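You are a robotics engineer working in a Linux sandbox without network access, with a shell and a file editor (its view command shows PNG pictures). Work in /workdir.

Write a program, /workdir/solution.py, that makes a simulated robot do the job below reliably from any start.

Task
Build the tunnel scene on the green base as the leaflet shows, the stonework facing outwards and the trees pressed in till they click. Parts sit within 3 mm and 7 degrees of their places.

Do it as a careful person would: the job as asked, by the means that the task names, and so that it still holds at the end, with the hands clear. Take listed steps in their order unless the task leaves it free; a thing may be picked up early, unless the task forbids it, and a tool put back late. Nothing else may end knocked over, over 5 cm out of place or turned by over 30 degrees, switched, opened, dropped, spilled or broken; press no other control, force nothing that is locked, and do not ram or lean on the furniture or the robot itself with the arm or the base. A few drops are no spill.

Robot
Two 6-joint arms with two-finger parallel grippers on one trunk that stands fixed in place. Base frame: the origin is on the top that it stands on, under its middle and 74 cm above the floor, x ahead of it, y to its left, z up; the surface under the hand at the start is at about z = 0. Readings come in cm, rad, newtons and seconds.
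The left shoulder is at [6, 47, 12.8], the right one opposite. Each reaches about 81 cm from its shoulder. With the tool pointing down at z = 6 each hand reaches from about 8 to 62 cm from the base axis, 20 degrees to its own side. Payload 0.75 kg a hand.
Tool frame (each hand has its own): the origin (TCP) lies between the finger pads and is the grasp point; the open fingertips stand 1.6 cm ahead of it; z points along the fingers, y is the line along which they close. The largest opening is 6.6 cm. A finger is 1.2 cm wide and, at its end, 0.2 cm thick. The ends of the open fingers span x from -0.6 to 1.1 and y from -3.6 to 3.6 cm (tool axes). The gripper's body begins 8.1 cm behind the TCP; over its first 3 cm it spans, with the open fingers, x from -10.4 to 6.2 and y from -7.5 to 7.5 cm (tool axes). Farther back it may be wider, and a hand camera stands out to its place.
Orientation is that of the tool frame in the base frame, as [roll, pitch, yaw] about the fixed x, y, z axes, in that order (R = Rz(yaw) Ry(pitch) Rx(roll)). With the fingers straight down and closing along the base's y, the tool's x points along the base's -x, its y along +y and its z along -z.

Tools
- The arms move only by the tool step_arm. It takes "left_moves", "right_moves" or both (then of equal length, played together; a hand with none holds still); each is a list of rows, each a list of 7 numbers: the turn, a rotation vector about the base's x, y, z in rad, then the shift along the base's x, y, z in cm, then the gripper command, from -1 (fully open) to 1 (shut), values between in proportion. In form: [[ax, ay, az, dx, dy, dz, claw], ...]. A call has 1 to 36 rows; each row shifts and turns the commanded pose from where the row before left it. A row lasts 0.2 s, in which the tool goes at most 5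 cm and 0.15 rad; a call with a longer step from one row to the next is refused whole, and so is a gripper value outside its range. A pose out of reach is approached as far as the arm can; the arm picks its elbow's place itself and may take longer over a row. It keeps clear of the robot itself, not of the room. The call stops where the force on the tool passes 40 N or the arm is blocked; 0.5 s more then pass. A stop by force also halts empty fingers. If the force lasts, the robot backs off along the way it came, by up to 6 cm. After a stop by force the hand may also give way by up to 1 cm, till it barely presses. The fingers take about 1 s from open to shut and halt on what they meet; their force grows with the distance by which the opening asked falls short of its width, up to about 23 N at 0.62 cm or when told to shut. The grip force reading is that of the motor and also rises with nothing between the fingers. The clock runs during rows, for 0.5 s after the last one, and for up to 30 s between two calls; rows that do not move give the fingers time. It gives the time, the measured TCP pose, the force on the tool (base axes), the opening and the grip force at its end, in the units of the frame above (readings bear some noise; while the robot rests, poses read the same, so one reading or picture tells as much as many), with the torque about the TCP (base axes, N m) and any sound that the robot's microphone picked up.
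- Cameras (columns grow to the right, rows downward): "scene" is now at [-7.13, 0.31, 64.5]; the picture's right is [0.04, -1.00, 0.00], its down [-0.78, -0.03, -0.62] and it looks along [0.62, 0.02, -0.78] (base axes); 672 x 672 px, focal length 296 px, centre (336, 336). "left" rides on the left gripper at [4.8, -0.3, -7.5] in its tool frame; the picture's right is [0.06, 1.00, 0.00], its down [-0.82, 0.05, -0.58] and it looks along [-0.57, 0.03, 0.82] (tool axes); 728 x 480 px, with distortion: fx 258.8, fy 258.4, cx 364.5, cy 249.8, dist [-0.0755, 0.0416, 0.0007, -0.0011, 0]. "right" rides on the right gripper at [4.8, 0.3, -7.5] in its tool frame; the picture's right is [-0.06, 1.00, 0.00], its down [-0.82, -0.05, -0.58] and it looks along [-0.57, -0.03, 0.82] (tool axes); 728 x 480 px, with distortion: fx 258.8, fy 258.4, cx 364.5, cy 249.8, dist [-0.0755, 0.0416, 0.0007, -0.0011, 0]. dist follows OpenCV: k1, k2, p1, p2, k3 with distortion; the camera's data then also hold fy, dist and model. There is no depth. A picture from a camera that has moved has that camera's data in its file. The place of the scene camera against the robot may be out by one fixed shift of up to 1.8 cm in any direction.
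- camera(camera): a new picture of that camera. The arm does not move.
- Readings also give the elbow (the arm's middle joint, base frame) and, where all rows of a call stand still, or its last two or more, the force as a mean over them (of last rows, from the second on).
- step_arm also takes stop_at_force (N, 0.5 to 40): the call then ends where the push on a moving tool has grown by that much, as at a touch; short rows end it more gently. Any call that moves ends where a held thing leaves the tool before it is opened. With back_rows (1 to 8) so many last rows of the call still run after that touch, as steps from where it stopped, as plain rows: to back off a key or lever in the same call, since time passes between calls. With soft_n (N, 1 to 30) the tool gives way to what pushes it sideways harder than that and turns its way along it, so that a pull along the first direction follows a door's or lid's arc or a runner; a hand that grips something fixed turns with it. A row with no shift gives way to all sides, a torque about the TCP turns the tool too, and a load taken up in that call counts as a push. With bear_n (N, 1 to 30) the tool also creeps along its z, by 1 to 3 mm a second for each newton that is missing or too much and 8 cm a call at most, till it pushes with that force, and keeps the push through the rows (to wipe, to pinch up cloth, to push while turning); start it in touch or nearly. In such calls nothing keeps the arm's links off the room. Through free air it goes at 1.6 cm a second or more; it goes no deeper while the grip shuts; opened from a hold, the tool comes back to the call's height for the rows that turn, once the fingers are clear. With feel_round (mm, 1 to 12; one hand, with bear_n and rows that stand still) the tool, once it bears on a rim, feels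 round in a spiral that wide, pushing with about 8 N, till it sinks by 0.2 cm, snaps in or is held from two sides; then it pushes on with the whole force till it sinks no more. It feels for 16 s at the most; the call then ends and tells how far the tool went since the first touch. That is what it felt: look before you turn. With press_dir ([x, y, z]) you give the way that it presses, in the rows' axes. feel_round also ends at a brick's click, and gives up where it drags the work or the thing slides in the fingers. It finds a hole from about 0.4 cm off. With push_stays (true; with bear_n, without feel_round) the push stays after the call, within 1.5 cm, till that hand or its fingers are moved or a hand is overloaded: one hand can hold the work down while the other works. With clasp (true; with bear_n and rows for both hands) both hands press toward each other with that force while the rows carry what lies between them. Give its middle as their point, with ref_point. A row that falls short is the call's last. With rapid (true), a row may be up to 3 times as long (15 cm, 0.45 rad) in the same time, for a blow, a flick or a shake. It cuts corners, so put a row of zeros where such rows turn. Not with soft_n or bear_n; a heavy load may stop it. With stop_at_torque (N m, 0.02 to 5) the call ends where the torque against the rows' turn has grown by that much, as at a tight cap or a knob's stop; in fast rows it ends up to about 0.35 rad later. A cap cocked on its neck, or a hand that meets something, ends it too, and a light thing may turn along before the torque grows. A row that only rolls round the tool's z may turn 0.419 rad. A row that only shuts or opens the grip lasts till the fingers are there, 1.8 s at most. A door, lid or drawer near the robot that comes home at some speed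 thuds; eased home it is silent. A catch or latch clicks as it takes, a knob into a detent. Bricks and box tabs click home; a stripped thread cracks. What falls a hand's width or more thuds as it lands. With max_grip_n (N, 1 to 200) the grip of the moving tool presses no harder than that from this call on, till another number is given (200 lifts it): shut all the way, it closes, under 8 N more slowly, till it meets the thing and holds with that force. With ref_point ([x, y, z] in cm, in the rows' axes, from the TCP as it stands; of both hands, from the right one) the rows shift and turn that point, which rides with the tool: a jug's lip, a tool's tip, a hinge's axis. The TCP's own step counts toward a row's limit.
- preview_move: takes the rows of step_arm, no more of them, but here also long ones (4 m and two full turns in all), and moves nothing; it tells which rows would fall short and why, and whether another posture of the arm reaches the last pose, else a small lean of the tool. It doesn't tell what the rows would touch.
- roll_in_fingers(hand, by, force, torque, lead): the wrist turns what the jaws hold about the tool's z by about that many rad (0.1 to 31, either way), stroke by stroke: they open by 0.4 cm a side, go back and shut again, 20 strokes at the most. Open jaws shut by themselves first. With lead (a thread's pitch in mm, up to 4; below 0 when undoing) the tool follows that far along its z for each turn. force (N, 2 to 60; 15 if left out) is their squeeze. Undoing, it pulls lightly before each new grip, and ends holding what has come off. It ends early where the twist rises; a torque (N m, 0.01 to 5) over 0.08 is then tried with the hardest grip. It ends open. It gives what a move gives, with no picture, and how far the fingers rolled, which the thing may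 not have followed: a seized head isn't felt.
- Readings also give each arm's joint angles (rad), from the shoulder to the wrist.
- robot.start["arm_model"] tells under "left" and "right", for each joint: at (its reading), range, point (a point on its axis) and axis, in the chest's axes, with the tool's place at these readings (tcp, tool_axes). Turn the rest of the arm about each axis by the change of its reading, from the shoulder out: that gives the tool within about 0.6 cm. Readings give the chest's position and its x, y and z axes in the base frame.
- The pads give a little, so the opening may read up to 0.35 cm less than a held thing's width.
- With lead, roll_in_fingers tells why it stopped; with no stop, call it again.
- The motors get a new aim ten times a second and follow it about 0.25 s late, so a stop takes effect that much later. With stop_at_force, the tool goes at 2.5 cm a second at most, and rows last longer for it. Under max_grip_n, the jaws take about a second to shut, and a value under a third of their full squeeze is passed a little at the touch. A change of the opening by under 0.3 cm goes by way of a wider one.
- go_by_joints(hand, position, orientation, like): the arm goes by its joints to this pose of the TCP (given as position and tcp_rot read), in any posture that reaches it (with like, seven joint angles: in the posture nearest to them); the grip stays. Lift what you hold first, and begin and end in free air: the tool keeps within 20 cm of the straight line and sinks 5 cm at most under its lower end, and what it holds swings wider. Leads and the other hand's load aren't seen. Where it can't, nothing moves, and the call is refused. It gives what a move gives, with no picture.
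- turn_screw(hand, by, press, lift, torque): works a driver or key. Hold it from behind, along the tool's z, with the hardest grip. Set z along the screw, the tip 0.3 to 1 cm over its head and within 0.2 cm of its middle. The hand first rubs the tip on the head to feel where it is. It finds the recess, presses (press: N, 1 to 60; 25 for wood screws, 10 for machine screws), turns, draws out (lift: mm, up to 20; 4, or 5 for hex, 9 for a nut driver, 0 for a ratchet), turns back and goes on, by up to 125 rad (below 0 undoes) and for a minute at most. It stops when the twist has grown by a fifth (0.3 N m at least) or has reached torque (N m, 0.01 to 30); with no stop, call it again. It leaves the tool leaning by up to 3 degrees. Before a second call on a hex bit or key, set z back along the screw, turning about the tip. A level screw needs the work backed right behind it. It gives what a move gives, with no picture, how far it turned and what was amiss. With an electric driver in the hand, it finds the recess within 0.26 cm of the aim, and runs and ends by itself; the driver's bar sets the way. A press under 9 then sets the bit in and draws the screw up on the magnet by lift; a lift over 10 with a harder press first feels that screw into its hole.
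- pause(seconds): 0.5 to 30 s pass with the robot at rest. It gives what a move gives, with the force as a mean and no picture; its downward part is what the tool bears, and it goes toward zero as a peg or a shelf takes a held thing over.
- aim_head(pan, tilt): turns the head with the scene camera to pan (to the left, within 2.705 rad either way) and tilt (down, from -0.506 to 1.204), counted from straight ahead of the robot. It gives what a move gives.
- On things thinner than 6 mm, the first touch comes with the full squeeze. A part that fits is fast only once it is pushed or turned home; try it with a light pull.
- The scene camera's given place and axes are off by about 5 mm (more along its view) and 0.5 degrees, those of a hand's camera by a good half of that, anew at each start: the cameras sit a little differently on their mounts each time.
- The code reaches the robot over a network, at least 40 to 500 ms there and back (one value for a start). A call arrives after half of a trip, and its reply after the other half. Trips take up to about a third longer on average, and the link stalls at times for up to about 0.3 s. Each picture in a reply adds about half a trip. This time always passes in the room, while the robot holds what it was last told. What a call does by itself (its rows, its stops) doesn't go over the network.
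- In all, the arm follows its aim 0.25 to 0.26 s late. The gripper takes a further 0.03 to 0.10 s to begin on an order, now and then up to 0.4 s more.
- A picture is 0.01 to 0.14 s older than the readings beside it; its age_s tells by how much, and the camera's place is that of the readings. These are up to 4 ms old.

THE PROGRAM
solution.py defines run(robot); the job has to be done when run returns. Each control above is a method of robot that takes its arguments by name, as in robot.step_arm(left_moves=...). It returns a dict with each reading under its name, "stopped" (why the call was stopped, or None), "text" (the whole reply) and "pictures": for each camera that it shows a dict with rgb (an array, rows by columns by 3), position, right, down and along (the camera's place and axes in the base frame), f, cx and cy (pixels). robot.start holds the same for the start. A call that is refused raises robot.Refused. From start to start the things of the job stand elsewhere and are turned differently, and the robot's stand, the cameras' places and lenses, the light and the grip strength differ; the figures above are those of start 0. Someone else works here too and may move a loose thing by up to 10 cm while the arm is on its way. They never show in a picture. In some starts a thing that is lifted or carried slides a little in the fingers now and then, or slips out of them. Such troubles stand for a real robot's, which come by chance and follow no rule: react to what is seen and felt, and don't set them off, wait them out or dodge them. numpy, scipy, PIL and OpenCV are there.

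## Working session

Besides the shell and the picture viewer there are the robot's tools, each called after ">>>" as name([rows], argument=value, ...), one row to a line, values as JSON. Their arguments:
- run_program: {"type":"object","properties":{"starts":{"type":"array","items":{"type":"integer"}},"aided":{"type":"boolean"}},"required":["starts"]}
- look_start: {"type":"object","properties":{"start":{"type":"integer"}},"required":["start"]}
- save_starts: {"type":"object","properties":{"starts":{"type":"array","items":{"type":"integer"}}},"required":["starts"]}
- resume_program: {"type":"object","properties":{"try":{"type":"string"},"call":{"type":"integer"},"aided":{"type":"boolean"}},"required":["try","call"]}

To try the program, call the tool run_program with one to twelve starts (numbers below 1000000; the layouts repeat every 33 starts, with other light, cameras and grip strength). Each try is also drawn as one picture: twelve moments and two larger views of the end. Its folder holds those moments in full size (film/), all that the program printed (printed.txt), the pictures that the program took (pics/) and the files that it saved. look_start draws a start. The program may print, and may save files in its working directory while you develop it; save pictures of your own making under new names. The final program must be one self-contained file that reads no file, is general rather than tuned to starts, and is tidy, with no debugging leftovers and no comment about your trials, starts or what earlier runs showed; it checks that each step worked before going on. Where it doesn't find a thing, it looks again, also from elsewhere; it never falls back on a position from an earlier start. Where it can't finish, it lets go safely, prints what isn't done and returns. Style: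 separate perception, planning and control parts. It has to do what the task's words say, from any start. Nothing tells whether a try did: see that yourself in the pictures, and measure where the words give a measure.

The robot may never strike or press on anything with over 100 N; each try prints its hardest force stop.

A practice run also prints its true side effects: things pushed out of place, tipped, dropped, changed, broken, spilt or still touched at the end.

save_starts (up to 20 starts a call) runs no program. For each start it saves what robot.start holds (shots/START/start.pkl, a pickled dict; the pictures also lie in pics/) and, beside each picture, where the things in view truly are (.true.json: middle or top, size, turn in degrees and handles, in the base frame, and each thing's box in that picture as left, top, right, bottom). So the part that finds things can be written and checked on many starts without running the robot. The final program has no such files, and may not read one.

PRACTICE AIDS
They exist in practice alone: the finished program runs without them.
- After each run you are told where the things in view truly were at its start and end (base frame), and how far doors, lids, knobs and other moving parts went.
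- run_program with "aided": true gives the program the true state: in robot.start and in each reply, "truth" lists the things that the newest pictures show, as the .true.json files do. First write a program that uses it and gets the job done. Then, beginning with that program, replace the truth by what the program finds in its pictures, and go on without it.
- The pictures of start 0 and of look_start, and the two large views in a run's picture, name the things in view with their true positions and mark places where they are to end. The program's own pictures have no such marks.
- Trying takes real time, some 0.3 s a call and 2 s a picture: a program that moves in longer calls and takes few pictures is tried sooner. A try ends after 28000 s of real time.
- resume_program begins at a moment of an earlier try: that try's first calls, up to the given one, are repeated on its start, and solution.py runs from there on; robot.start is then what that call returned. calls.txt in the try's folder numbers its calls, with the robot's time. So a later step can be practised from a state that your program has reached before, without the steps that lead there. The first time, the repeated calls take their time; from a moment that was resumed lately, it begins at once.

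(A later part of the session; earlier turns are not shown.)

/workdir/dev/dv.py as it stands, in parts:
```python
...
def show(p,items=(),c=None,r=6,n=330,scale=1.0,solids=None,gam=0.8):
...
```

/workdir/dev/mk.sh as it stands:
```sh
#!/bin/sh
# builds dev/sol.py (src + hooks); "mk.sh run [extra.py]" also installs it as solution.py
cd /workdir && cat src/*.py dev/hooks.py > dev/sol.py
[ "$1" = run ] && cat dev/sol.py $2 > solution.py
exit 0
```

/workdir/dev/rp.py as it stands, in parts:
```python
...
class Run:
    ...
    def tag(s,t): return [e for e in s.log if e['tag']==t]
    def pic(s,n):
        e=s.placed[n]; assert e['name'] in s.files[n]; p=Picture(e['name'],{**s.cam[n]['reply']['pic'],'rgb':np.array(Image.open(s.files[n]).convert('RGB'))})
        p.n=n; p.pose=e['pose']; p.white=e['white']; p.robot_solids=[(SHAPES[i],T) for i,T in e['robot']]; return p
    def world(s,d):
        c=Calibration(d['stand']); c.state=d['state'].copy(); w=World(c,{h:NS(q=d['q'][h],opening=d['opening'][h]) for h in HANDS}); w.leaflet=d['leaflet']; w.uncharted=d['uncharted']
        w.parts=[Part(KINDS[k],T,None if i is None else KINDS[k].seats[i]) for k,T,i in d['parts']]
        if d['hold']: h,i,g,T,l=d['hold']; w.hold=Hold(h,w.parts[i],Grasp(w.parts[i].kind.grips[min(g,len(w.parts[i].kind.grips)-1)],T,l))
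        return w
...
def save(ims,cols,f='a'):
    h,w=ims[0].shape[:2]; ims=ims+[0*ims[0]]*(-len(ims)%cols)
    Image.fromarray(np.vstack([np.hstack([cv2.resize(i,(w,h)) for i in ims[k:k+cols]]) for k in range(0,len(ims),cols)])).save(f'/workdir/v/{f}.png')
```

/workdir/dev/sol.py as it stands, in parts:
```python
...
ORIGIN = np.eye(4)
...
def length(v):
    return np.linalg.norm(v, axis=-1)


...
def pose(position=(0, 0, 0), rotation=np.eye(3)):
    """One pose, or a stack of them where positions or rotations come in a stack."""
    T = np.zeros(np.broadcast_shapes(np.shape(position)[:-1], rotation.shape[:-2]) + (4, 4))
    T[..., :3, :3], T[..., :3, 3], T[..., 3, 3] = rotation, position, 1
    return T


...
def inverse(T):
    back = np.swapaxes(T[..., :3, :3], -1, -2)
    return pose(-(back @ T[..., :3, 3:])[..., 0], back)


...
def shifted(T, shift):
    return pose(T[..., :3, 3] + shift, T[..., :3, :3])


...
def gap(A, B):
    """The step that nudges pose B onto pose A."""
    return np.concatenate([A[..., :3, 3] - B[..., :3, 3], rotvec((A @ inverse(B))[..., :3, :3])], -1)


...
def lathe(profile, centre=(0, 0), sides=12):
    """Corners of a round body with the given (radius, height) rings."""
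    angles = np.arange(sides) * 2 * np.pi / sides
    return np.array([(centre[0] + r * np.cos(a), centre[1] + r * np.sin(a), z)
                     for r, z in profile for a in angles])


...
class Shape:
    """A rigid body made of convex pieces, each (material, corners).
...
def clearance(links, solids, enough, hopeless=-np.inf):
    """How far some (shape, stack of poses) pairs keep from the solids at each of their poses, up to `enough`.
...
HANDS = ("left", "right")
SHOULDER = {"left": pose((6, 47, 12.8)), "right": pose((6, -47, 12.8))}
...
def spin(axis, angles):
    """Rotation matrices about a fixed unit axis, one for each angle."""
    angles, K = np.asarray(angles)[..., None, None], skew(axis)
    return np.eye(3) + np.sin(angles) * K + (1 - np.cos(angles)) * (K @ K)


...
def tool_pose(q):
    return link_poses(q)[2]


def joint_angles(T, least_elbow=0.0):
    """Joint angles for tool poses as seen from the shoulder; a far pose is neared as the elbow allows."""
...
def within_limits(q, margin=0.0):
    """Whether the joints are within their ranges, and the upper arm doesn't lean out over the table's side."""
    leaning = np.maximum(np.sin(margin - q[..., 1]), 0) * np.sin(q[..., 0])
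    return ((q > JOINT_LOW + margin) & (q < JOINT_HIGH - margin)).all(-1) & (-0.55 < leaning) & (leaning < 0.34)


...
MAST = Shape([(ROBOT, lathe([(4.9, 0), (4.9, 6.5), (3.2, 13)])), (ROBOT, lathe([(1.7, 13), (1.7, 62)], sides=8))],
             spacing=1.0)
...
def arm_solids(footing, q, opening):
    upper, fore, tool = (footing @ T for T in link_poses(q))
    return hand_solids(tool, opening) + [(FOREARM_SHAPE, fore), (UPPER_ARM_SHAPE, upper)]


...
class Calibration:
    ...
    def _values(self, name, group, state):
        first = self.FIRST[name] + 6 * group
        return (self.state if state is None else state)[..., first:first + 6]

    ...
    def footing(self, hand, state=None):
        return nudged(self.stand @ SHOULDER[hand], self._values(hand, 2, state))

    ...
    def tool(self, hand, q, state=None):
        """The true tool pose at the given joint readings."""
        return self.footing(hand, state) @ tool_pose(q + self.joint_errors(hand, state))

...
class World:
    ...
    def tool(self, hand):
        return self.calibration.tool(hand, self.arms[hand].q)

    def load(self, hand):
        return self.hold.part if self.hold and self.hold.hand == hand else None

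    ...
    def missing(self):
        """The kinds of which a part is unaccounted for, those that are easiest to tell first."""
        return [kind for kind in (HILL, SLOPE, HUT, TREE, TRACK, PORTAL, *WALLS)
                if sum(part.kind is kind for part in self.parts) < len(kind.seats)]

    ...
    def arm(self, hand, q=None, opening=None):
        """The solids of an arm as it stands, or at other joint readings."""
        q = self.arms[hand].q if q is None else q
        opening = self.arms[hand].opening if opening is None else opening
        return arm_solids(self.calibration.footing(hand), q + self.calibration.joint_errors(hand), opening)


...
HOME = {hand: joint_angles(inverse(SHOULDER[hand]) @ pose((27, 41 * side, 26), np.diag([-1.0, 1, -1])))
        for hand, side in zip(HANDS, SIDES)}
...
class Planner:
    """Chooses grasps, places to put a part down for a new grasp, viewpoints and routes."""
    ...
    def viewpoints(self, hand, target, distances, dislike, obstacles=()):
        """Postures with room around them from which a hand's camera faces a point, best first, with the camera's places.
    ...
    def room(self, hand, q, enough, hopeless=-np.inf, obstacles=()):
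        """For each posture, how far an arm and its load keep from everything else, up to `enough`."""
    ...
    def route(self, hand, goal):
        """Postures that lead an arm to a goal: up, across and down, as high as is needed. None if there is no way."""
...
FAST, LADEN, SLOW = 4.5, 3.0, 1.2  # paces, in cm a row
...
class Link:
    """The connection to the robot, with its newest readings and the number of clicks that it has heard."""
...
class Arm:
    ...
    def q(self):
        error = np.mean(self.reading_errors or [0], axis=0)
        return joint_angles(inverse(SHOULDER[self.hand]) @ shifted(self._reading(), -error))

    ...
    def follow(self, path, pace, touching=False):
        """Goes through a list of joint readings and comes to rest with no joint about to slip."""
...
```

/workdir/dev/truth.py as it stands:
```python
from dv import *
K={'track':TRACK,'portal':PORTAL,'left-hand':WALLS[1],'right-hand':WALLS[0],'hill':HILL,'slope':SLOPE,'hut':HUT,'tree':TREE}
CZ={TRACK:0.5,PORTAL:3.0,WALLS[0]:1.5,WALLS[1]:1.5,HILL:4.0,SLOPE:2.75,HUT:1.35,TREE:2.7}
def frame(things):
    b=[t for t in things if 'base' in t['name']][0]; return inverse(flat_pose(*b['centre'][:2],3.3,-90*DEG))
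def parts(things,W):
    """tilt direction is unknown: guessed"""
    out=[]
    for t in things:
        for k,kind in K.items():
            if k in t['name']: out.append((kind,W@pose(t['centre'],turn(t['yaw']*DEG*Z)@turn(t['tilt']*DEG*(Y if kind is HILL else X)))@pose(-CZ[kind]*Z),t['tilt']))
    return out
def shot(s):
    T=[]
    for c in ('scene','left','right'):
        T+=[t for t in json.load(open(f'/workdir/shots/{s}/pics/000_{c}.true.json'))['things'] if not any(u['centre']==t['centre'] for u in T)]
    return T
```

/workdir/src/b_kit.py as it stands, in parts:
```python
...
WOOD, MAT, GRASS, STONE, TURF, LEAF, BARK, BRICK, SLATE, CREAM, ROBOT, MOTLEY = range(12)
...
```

```bash
cd /workdir/dev && cat > t35.py <<'E'
from rp import *
np.set_printoptions(precision=2)
for s in (1,2,4,7,8):
    R=Run('012_%d'%s); e=R.tag('discover')[-1]; w=R.world(e['world']); pl=Planner(w); place=e['centre']
    hand=min(HANDS,key=lambda h:length(place-w.calibration.footing(h)[:3,3]))
    print(s,place,hand,'mast',w.calibration.stand[:2,3],w.arms[hand].q,w.tool(hand)[:3,3],pl.room(hand,w.arms[hand].q[None],2.5),[k.name for k in w.missing()])
    for h in HANDS:
        V=list(islice(pl.viewpoints(h,place,(16,26),lambda t:8*(t[...,2]-.72)**2),8)); print('  ',h,len(V),[pl.route(h,q) is not None for q,_ in V])
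E
python t35.py; grep -vE "pic" ../runs/012_start4/trace.txt | tail -n 12 | cut -c1-150
```

```text
1 [-29.1   15.12  -1.4 ] left mast [ -0.75 -28.5 ] [-2.16  0.53  1.24  0.16  1.32 -2.25] [ -2.65 -49.32   6.66] [2.5] ['hut', 'tree', 'track', 'portal', 'right-hand wall', 'left-hand wall']
   left 8 [False, False, False, False, False, False, False, False]
   right 0 []
2 [  4.89 -38.54   0.69] right mast [  4.   -27.25] [ 0.47  0.56  1.04  0.09  2.09 -1.37] [31.06 11.99 13.28] [2.5] ['slope', 'hut', 'tree', 'track', 'portal', 'right-hand wall', 'left-hand wall']
   left 8 [False, False, False, False, False, False, False, False]
   right 8 [False, False, False, False, False, False, False, False]
4 [-28.    -1.25   0.4 ] left mast [ -0.5  -32.25] [-2.16  1.15  0.32  0.15  1.22  2.23] [ 11.28 -63.78   2.88] [2.5] ['tree', 'track', 'right-hand wall', 'left-hand wall']
   left 8 [False, False, False, False, False, False, False, False]
   right 4 [True, True, True, True]
7 [  4.75 -41.77   0.7 ] right mast [  4.5  -32.75] [ 1.29  0.43  1.36 -0.22  2.05 -1.34] [ 19.28 -14.31  12.84] [2.5] ['slope', 'hut', 'tree', 'track', 'portal', 'right-hand wall', 'left-hand wall']
   left 8 [False, False, False, False, False, False, False, False]
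   right 8 [False, False, False, False, False, False, False, False]
8 [  0.72 -41.33  -1.52] right mast [  0.25 -33.  ] [ 0.28 -0.45  1.9  -0.    1.7   0.28] [40.73 -6.92 22.8 ] [2.5] ['hut', 'tree', 'track', 'right-hand wall', 'left-hand wall']
   left 8 [True, True, True, True, True, True, True, True]
   right 8 [False, False, False, False, False, False, False, False]
   93    found slope [20.59 -7.62 -1.38] [-0.24 -0.56 -0.15] agr 0.80 sup 0.87 spill 0.06 pat 1.00 ext 264
  106 discover [-27.06  10.27   0.69] [20, 21, 13]
  106    found tree [-32.25  14.94  -2.48] [ 0.14  0.19 48.34] agr 0.84 sup 0.76 spill 0.00 pat 1.00 ext 78
  106    found portal [-24.51   3.94  -1.06] [ 0.25 -0.07  0.14] agr 0.76 sup 0.78 spill 0.14 pat 0.98 ext 279
  106    found portal [-24.5    8.93  -1.06] [-0.05 -0.3   0.3 ] agr 0.71 sup 0.75 spill 0.04 pat 1.92 ext 289
  122 discover [ -0.73 -40.79   0.66] [22, 23, 13]
  142 discover [35.84  5.39 -0.64] [24, 25, 13]
  142    found slope [36.21  5.56 -2.36] [ 1.21  3.21 55.88] agr 0.80 sup 0.91 spill 0.00 pat 1.00 ext 253
  157 discover [36.75 -4.32 -1.85] [26, 27, 13]
  157    found hut [36.65 -4.18 -3.23] [ -0.09  -0.36 178.18] agr 0.75 sup 0.78 spill 0.02 pat 1.00 ext 138
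  170 discover [-21.03  -1.26   0.48] [28, 29, 13]
  170 discover [-28.    -1.25   0.4 ] [13]
```

```bash
cd /workdir/dev && cat > t36.py <<'E'
from rp import *
np.set_printoptions(precision=2)
for n in ('012_4','012_1'):
  R=Run(n)
  for e in R.tag('follow')[-9 if n=='012_4' else -3:]:
    if e['hand']=='left': print(n,e['t'],e['hand'],e['goal'],e['end'])
ims=[]
for n in ('012_4','012_2','012_8'):
    R=Run(n); e=R.tag('discover')[-1]; w=R.world(e['world']); p=R.pic(13)
    ims.append(show(p,[(MAST,w.calibration.stand)],(0,-40,0),14,440,solids=[]))
save(ims,3)
E
python t36.py
```

```text
012_4 136.1 left [-0.28 -0.46  1.91  0.    1.69 -0.28] [-2.29 -0.22  2.08  0.49  1.54 -0.41]
012_4 151.0 left [-0.28 -0.46  1.91  0.    1.69 -0.28] [-2.29 -0.22  2.07  0.49  1.54 -0.4 ]
012_4 167.1 left [-0.77 -0.02  1.86 -0.01  1.3  -0.02] [-1.99  0.3   1.76  0.46  0.83  0.74]
012_4 170.5 left [-0.91 -0.35  2.23  0.25  0.88  0.92] [-2.16  1.15  0.32  0.15  1.22  2.23]
012_1 82.5 left [-2.05  0.01  1.85  0.24  0.99 -1.34] [-2.05  0.01  1.85  0.24  1.   -1.34]
012_1 86.0 left [-2.16  0.53  1.24  0.16  1.32 -2.25] [-2.16  0.53  1.24  0.16  1.32 -2.25]
```

View /workdir/v/a.png

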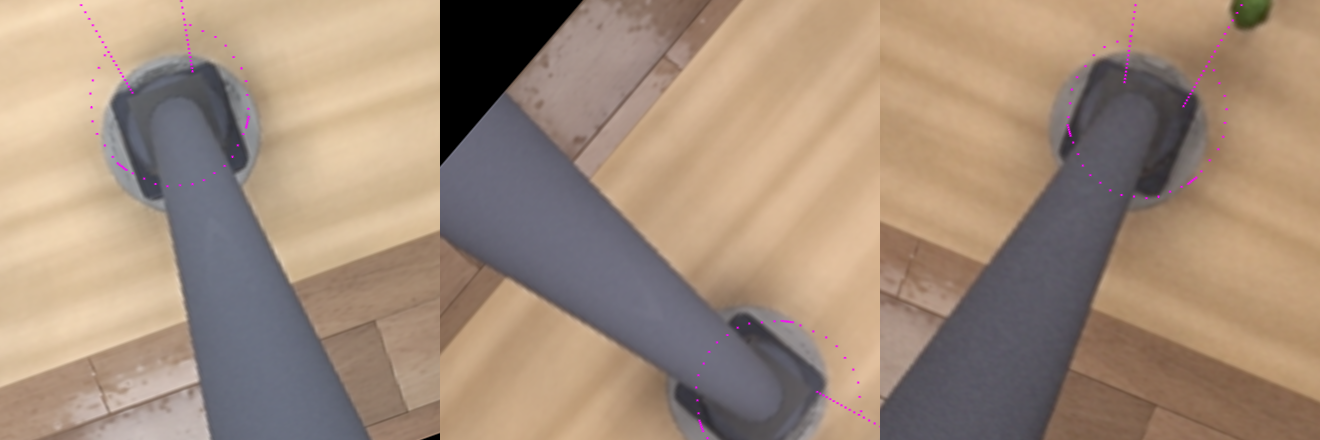

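```bash
cd /workdir/dev && cat > t36.py <<'E'
from rp import *
np.set_printoptions(precision=2)
A=[]
for s in range(0,40,5):
    d=pickle.load(open(f'/workdir/shots/{s}/start.pkl','rb')); k=[k for k in d if 'pan' in k][0]; print(d[k],np.array(d['pictures']['scene']['position']))
R=Run('012_4'); print([e['reply']['pic']['position'] for e in R.cam.values() if e['args']['camera']=='scene'])
for c in R.tag('call'):
    if 122<c['t']<171 and c['name']=='step_arm' and 'left_moves' in c['args']:
        m=np.array(c['args']['left_moves']); print(c['t'],len(m),m[:,3:6].sum(0),c['reply']['left_position'],c['reply']['stopped'],[k for k in c['reply'] if not k.startswith(('left','right','chest','head'))])
e=R.tag('discover')[-1]; w=R.world(e['world'])
M=Shape([(ROBOT, lathe([(4.9, 0), (4.9, 6.5), (3.2, 13)])), (ROBOT, np.vstack([lathe([(1.7, 11)], sides=8),lathe([(1.7, 62)],(-11,0), sides=8)]))],spacing=1.0)
save([show(R.pic(n),[(M,w.calibration.stand)],scale=.6,solids=[]) for n in (22,23,13)],3)
E
python t36.py
```

```text
[0.035, 0.902] [-7.13  0.31 64.5 ]
[0.108, 1.119] [-8.92  0.77 62.76]
[0.045, 1.028] [-8.11  0.36 63.43]
[0.099, 1.18] [-9.48  0.65 62.34]
[0.145, 0.908] [-7.25  1.28 64.45]
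[0.096, 1.124] [-8.96  0.67 62.72]
[-0.026, 1.201] [-9.63 -0.16 62.21]
[0.051, 1.054] [-8.33  0.39 63.24]
[array([-7.86,  0.02, 63.67]), array([-7.86,  0.02, 63.67]), array([-7.86,  0.02, 63.67])]
122.5 36 [24.19 11.08 11.88] [-4.33, 5.47, 16.0] None ['stopped', 't', 'truth']
125.1 36 [15.31 14.53  0.88] [-4.32, 5.48, 15.99] None ['stopped', 't', 'truth']
126.0 36 [ 1.79 16.13  1.1 ] [-2.04, 21.67, 17.45] None ['stopped', 't', 'truth']
133.8 8 [-0.17  1.35  0.16] [-2.5, 23.1, 17.71] None ['stopped', 't', 'truth']
142.2 34 [ 0.  0. -0.] [-2.53, 22.83, 18.08] None ['stopped', 't', 'truth']
161.9 28 [  3.35 -18.06 -10.63] [-7.0, 1.46, 7.63] None ['stopped', 't', 'truth']
167.1 31 [-2.24  1.61  0.94] [-29.61, -11.68, 5.21] None ['stopped', 't', 'truth']
```

View /workdir/v/a.png

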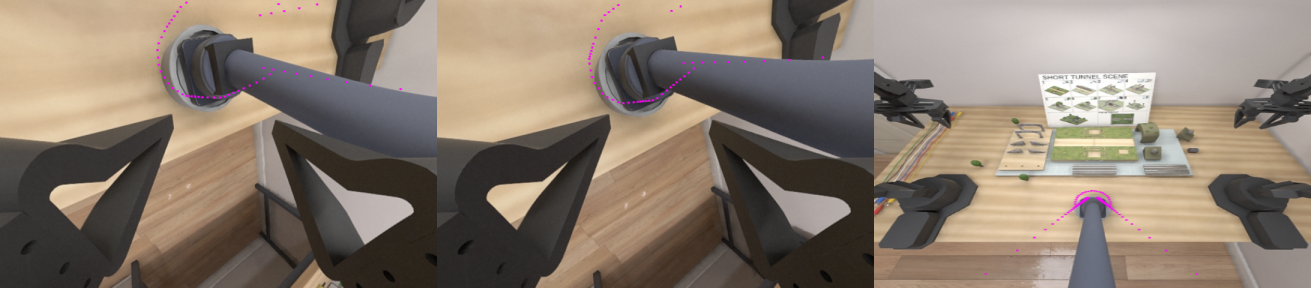

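```bash
cd /workdir/dev && cat > x_prev.py <<'E'
def main(robot):
    link=Link(robot); rng=np.random.default_rng(1); out=[]
    for h,a in link.arms.items(): a.follow([HOME[h]],FAST)
    h='left'; arm=link.arms[h]; shown=0
    M=[(Shape([(ROBOT, lathe([(4.9, 0), (4.9, 6.5), (3.2, 13)])), (ROBOT, np.vstack([lathe([(1.7, 10)], sides=8),lathe([(1.7, 66)],(-16,0), sides=8)]))],spacing=1.0),ORIGIN)]
    while len(out)<260:
        p=np.array([rng.uniform(-6,16),rng.uniform(-8,16),rng.uniform(2,22)])
        T=pose(p,spin(Z,rng.uniform(0,6.28))@spin(Y,np.pi-rng.uniform(0,1))@spin(Z,rng.uniform(0,6.28))); q=joint_angles(inverse(SHOULDER[h])@T)
        if not within_limits(q,.1): continue
        c=clearance(arm_solids(SHOULDER[h],q[None],6.6)[:4],M,9)[0]
        if not 0<c<7: continue
        path=np.linspace(arm.q,q,9)
        if clearance(arm_solids(SHOULDER[h],np.linspace(arm.q,q,30),6.6)[:4],M,9).min()<c-.2: continue
        A=tool_pose(path); A[0]=arm.command; steps=gap(A[1:],A[:-1]).tolist()
        r=robot.robot.preview_move(left_moves=[[*s[3:],*s[:3],-1] for s in steps]); out.append((q,c,r['text']))
        if shown<1: print(list(r)); shown+=1
    pickle.dump(out,open('prev.pkl','wb'))
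E
./mk.sh run dev/x_prev.py
```

```text
(no output)
```

>>> run_program(starts=[4], aided=true)

```text
start 4: the program ran to its end; ended at 58 s after 262 calls; force stops 0; side effects: none; picture: runs/013_start4/film.png
truly, at the start (base frame, cm): scenic base middle [34.1, -0.5, 2.2], turned -90.0 degrees; double track middle [18.2, -0.5, 2.3], turned -90.0 degrees; painted portal middle [43.0, 24.0, 5.3], turned -90.0 degrees; painted left-hand wall middle [33.0, 28.0, 3.8], turned -90.0 degrees; painted right-hand wall middle [33.0, 20.0, 3.8], turned -90.0 degrees; grassy slope middle [26.5, -21.0, 4.6], turned -90.0 degrees; double track middle [18.2, -24.5, 2.3], turned -90.0 degrees; painted portal middle [38.0, 24.0, 5.3], turned -90.0 degrees; painted left-hand wall middle [28.0, 28.0, 3.8], turned -90.0 degrees; painted right-hand wall middle [28.0, 20.0, 3.8], turned -90.0 degrees; grassy slope middle [39.7, -36.8, 3.7], turned -34.0 degrees; hollow hill middle [39.4, -20.4, 5.9], turned -84.0 degrees; lineside hut middle [29.9, -37.1, 1.4], turned 88.0 degrees; model tree middle [13.3, 21.5, 3.5], turned -46.0 degrees; model tree middle [49.0, 31.7, 3.5], turned -20.0 degrees; model tree middle [20.5, 38.6, 3.5], turned -119.0 degrees
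truly, at the end (base frame, cm): scenic base middle [34.1, -0.5, 2.2], turned -90.0 degrees; double track middle [18.2, -0.5, 2.3], turned -90.0 degrees; painted portal middle [43.0, 24.0, 5.3], turned -90.0 degrees; painted left-hand wall middle [33.0, 28.0, 3.8], turned -90.0 degrees; painted right-hand wall middle [33.0, 20.0, 3.8], turned -90.0 degrees; grassy slope middle [26.5, -21.0, 4.6], turned -90.0 degrees; double track middle [18.2, -24.5, 2.3], turned -90.0 degrees; painted portal middle [38.0, 24.0, 5.3], turned -90.0 degrees; painted left-hand wall middle [28.0, 28.0, 3.8], turned -90.0 degrees; painted right-hand wall middle [28.0, 20.0, 3.8], turned -90.0 degrees; grassy slope middle [39.7, -36.8, 3.7], turned -34.0 degrees; hollow hill middle [39.4, -20.4, 5.9], turned -84.0 degrees; lineside hut middle [29.9, -37.1, 1.4], turned 88.0 degrees; model tree middle [13.3, 21.5, 3.5], turned -46.0 degrees; model tree middle [49.0, 31.7, 3.5], turned -20.0 degrees; model tree middle [20.5, 38.6, 3.5], turned -119.0 degrees
['stopped', 'text', 'every row is in reach', 'truth', 'pictures']
t 6 cpu 3 mem 92 pics 0
```

```bash
cd /workdir/dev && python - <<'E'
from rp import *
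import re,collections
L=pickle.load(open(sorted(glob.glob('/workdir/runs/*/prev.pkl'))[-1],'rb'))
C=collections.defaultdict(list)
for q,c,t in L: C[re.sub(r'[-\d.]+','#',t)[:110]].append((c,t))
for k,v in sorted(C.items(),key=lambda x:-len(x[1]))[:6]: print(len(v),'%.1f..%.1f'%(min(v)[0],max(v)[0]),v[0][1][:500])
E
```

```text
260 0.0..7.0 every row is in reach
```

```bash
cd /workdir/dev && sed -n 48,58p ../runs/012_start4/calls.txt | cut -c1-200; python - <<'E'
from rp import *
np.set_printoptions(precision=2)
R=Run('012_4')
for e in R.tag('follow'):
    if 106<e['t']<137: print(e['t'],e['hand'],e['start'],e['goal'],e['end'],e['touching'])
for c in R.tag('call'):
    if 110<c['t']<137: print(c['t'],c['reply']['t'],c['name'],{k:len(v) for k,v in c['args'].items()},c['reply'].get('left_joint angles'),c['reply'].get('left_position'),c['reply'].get('left_contact_force'))
E
```

```text
48 121.2 s camera
49 122.5 s step_arm
50 122.7 s camera
51 125.1 s step_arm
52 126.0 s step_arm
53 133.8 s step_arm
54 136.1 s step_arm
55 138.7 s step_arm
56 138.9 s camera
57 142.2 s step_arm
58 142.4 s camera
106.4 left [-0.54  0.13  1.66  0.09  1.33  0.06] [-0.38  0.42  1.26  0.01  1.47  2.21] [-0.38  0.42  1.26  0.01  1.47  2.2 ] False
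121.0 left [-0.38  0.42  1.26  0.01  1.47  2.2 ] [-1.96 -0.06  1.99  0.46  0.77  1.15] [-1.96 -0.06  2.    0.46  0.77  1.15] False
122.5 left [-1.96 -0.06  2.    0.46  0.77  1.15] [-2.28  0.75  1.12  0.96  1.57  2.23] [-1.98 -0.01  1.92  0.49  0.85  1.25] False
136.1 left [-1.98 -0.01  1.92  0.49  0.85  1.25] [-0.28 -0.46  1.91  0.    1.69 -0.28] [-2.29 -0.22  2.08  0.49  1.54 -0.41] True
117.3 121.0 step_arm {'left_moves': 15} [1.955, -0.058, 0.0, 1.993, -0.459, 0.771, -1.15] [-3.67, 6.52, 15.66] [-0.2, -2.3, 0.3]Traceback (most recent call last):
  File "<stdin>", line 7, in <module>
KeyError: 't'
```

```bash
cd /workdir/dev && cat > t36.py <<'E'
from rp import *
R=Run('012_4'); e=R.tag('discover')[-1]; w=R.world(e['world']); c=w.calibration
S=shifted(c.stand,np.mean([c._values(h,2,None)[:3] for h in HANDS],0)); print([c._values(h,2,None)[:3] for h in HANDS])
M=Shape([(ROBOT, lathe([(5.2, 0), (5.2, 2), (4.5,7), (3.2, 13)])), (ROBOT, np.vstack([lathe([(1.7, 12)], sides=8),lathe([(1.7, 68)],(-16,0), sides=8)]))],spacing=1.0)
save([show(R.pic(n),[(M,S)],scale=.6,solids=[]) for n in (22,29,13)],3)
E
python t36.py
```

```text
[array([ 0.223, -1.78 , -0.04 ]), array([ 0.157, -1.799,  0.069])]
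```

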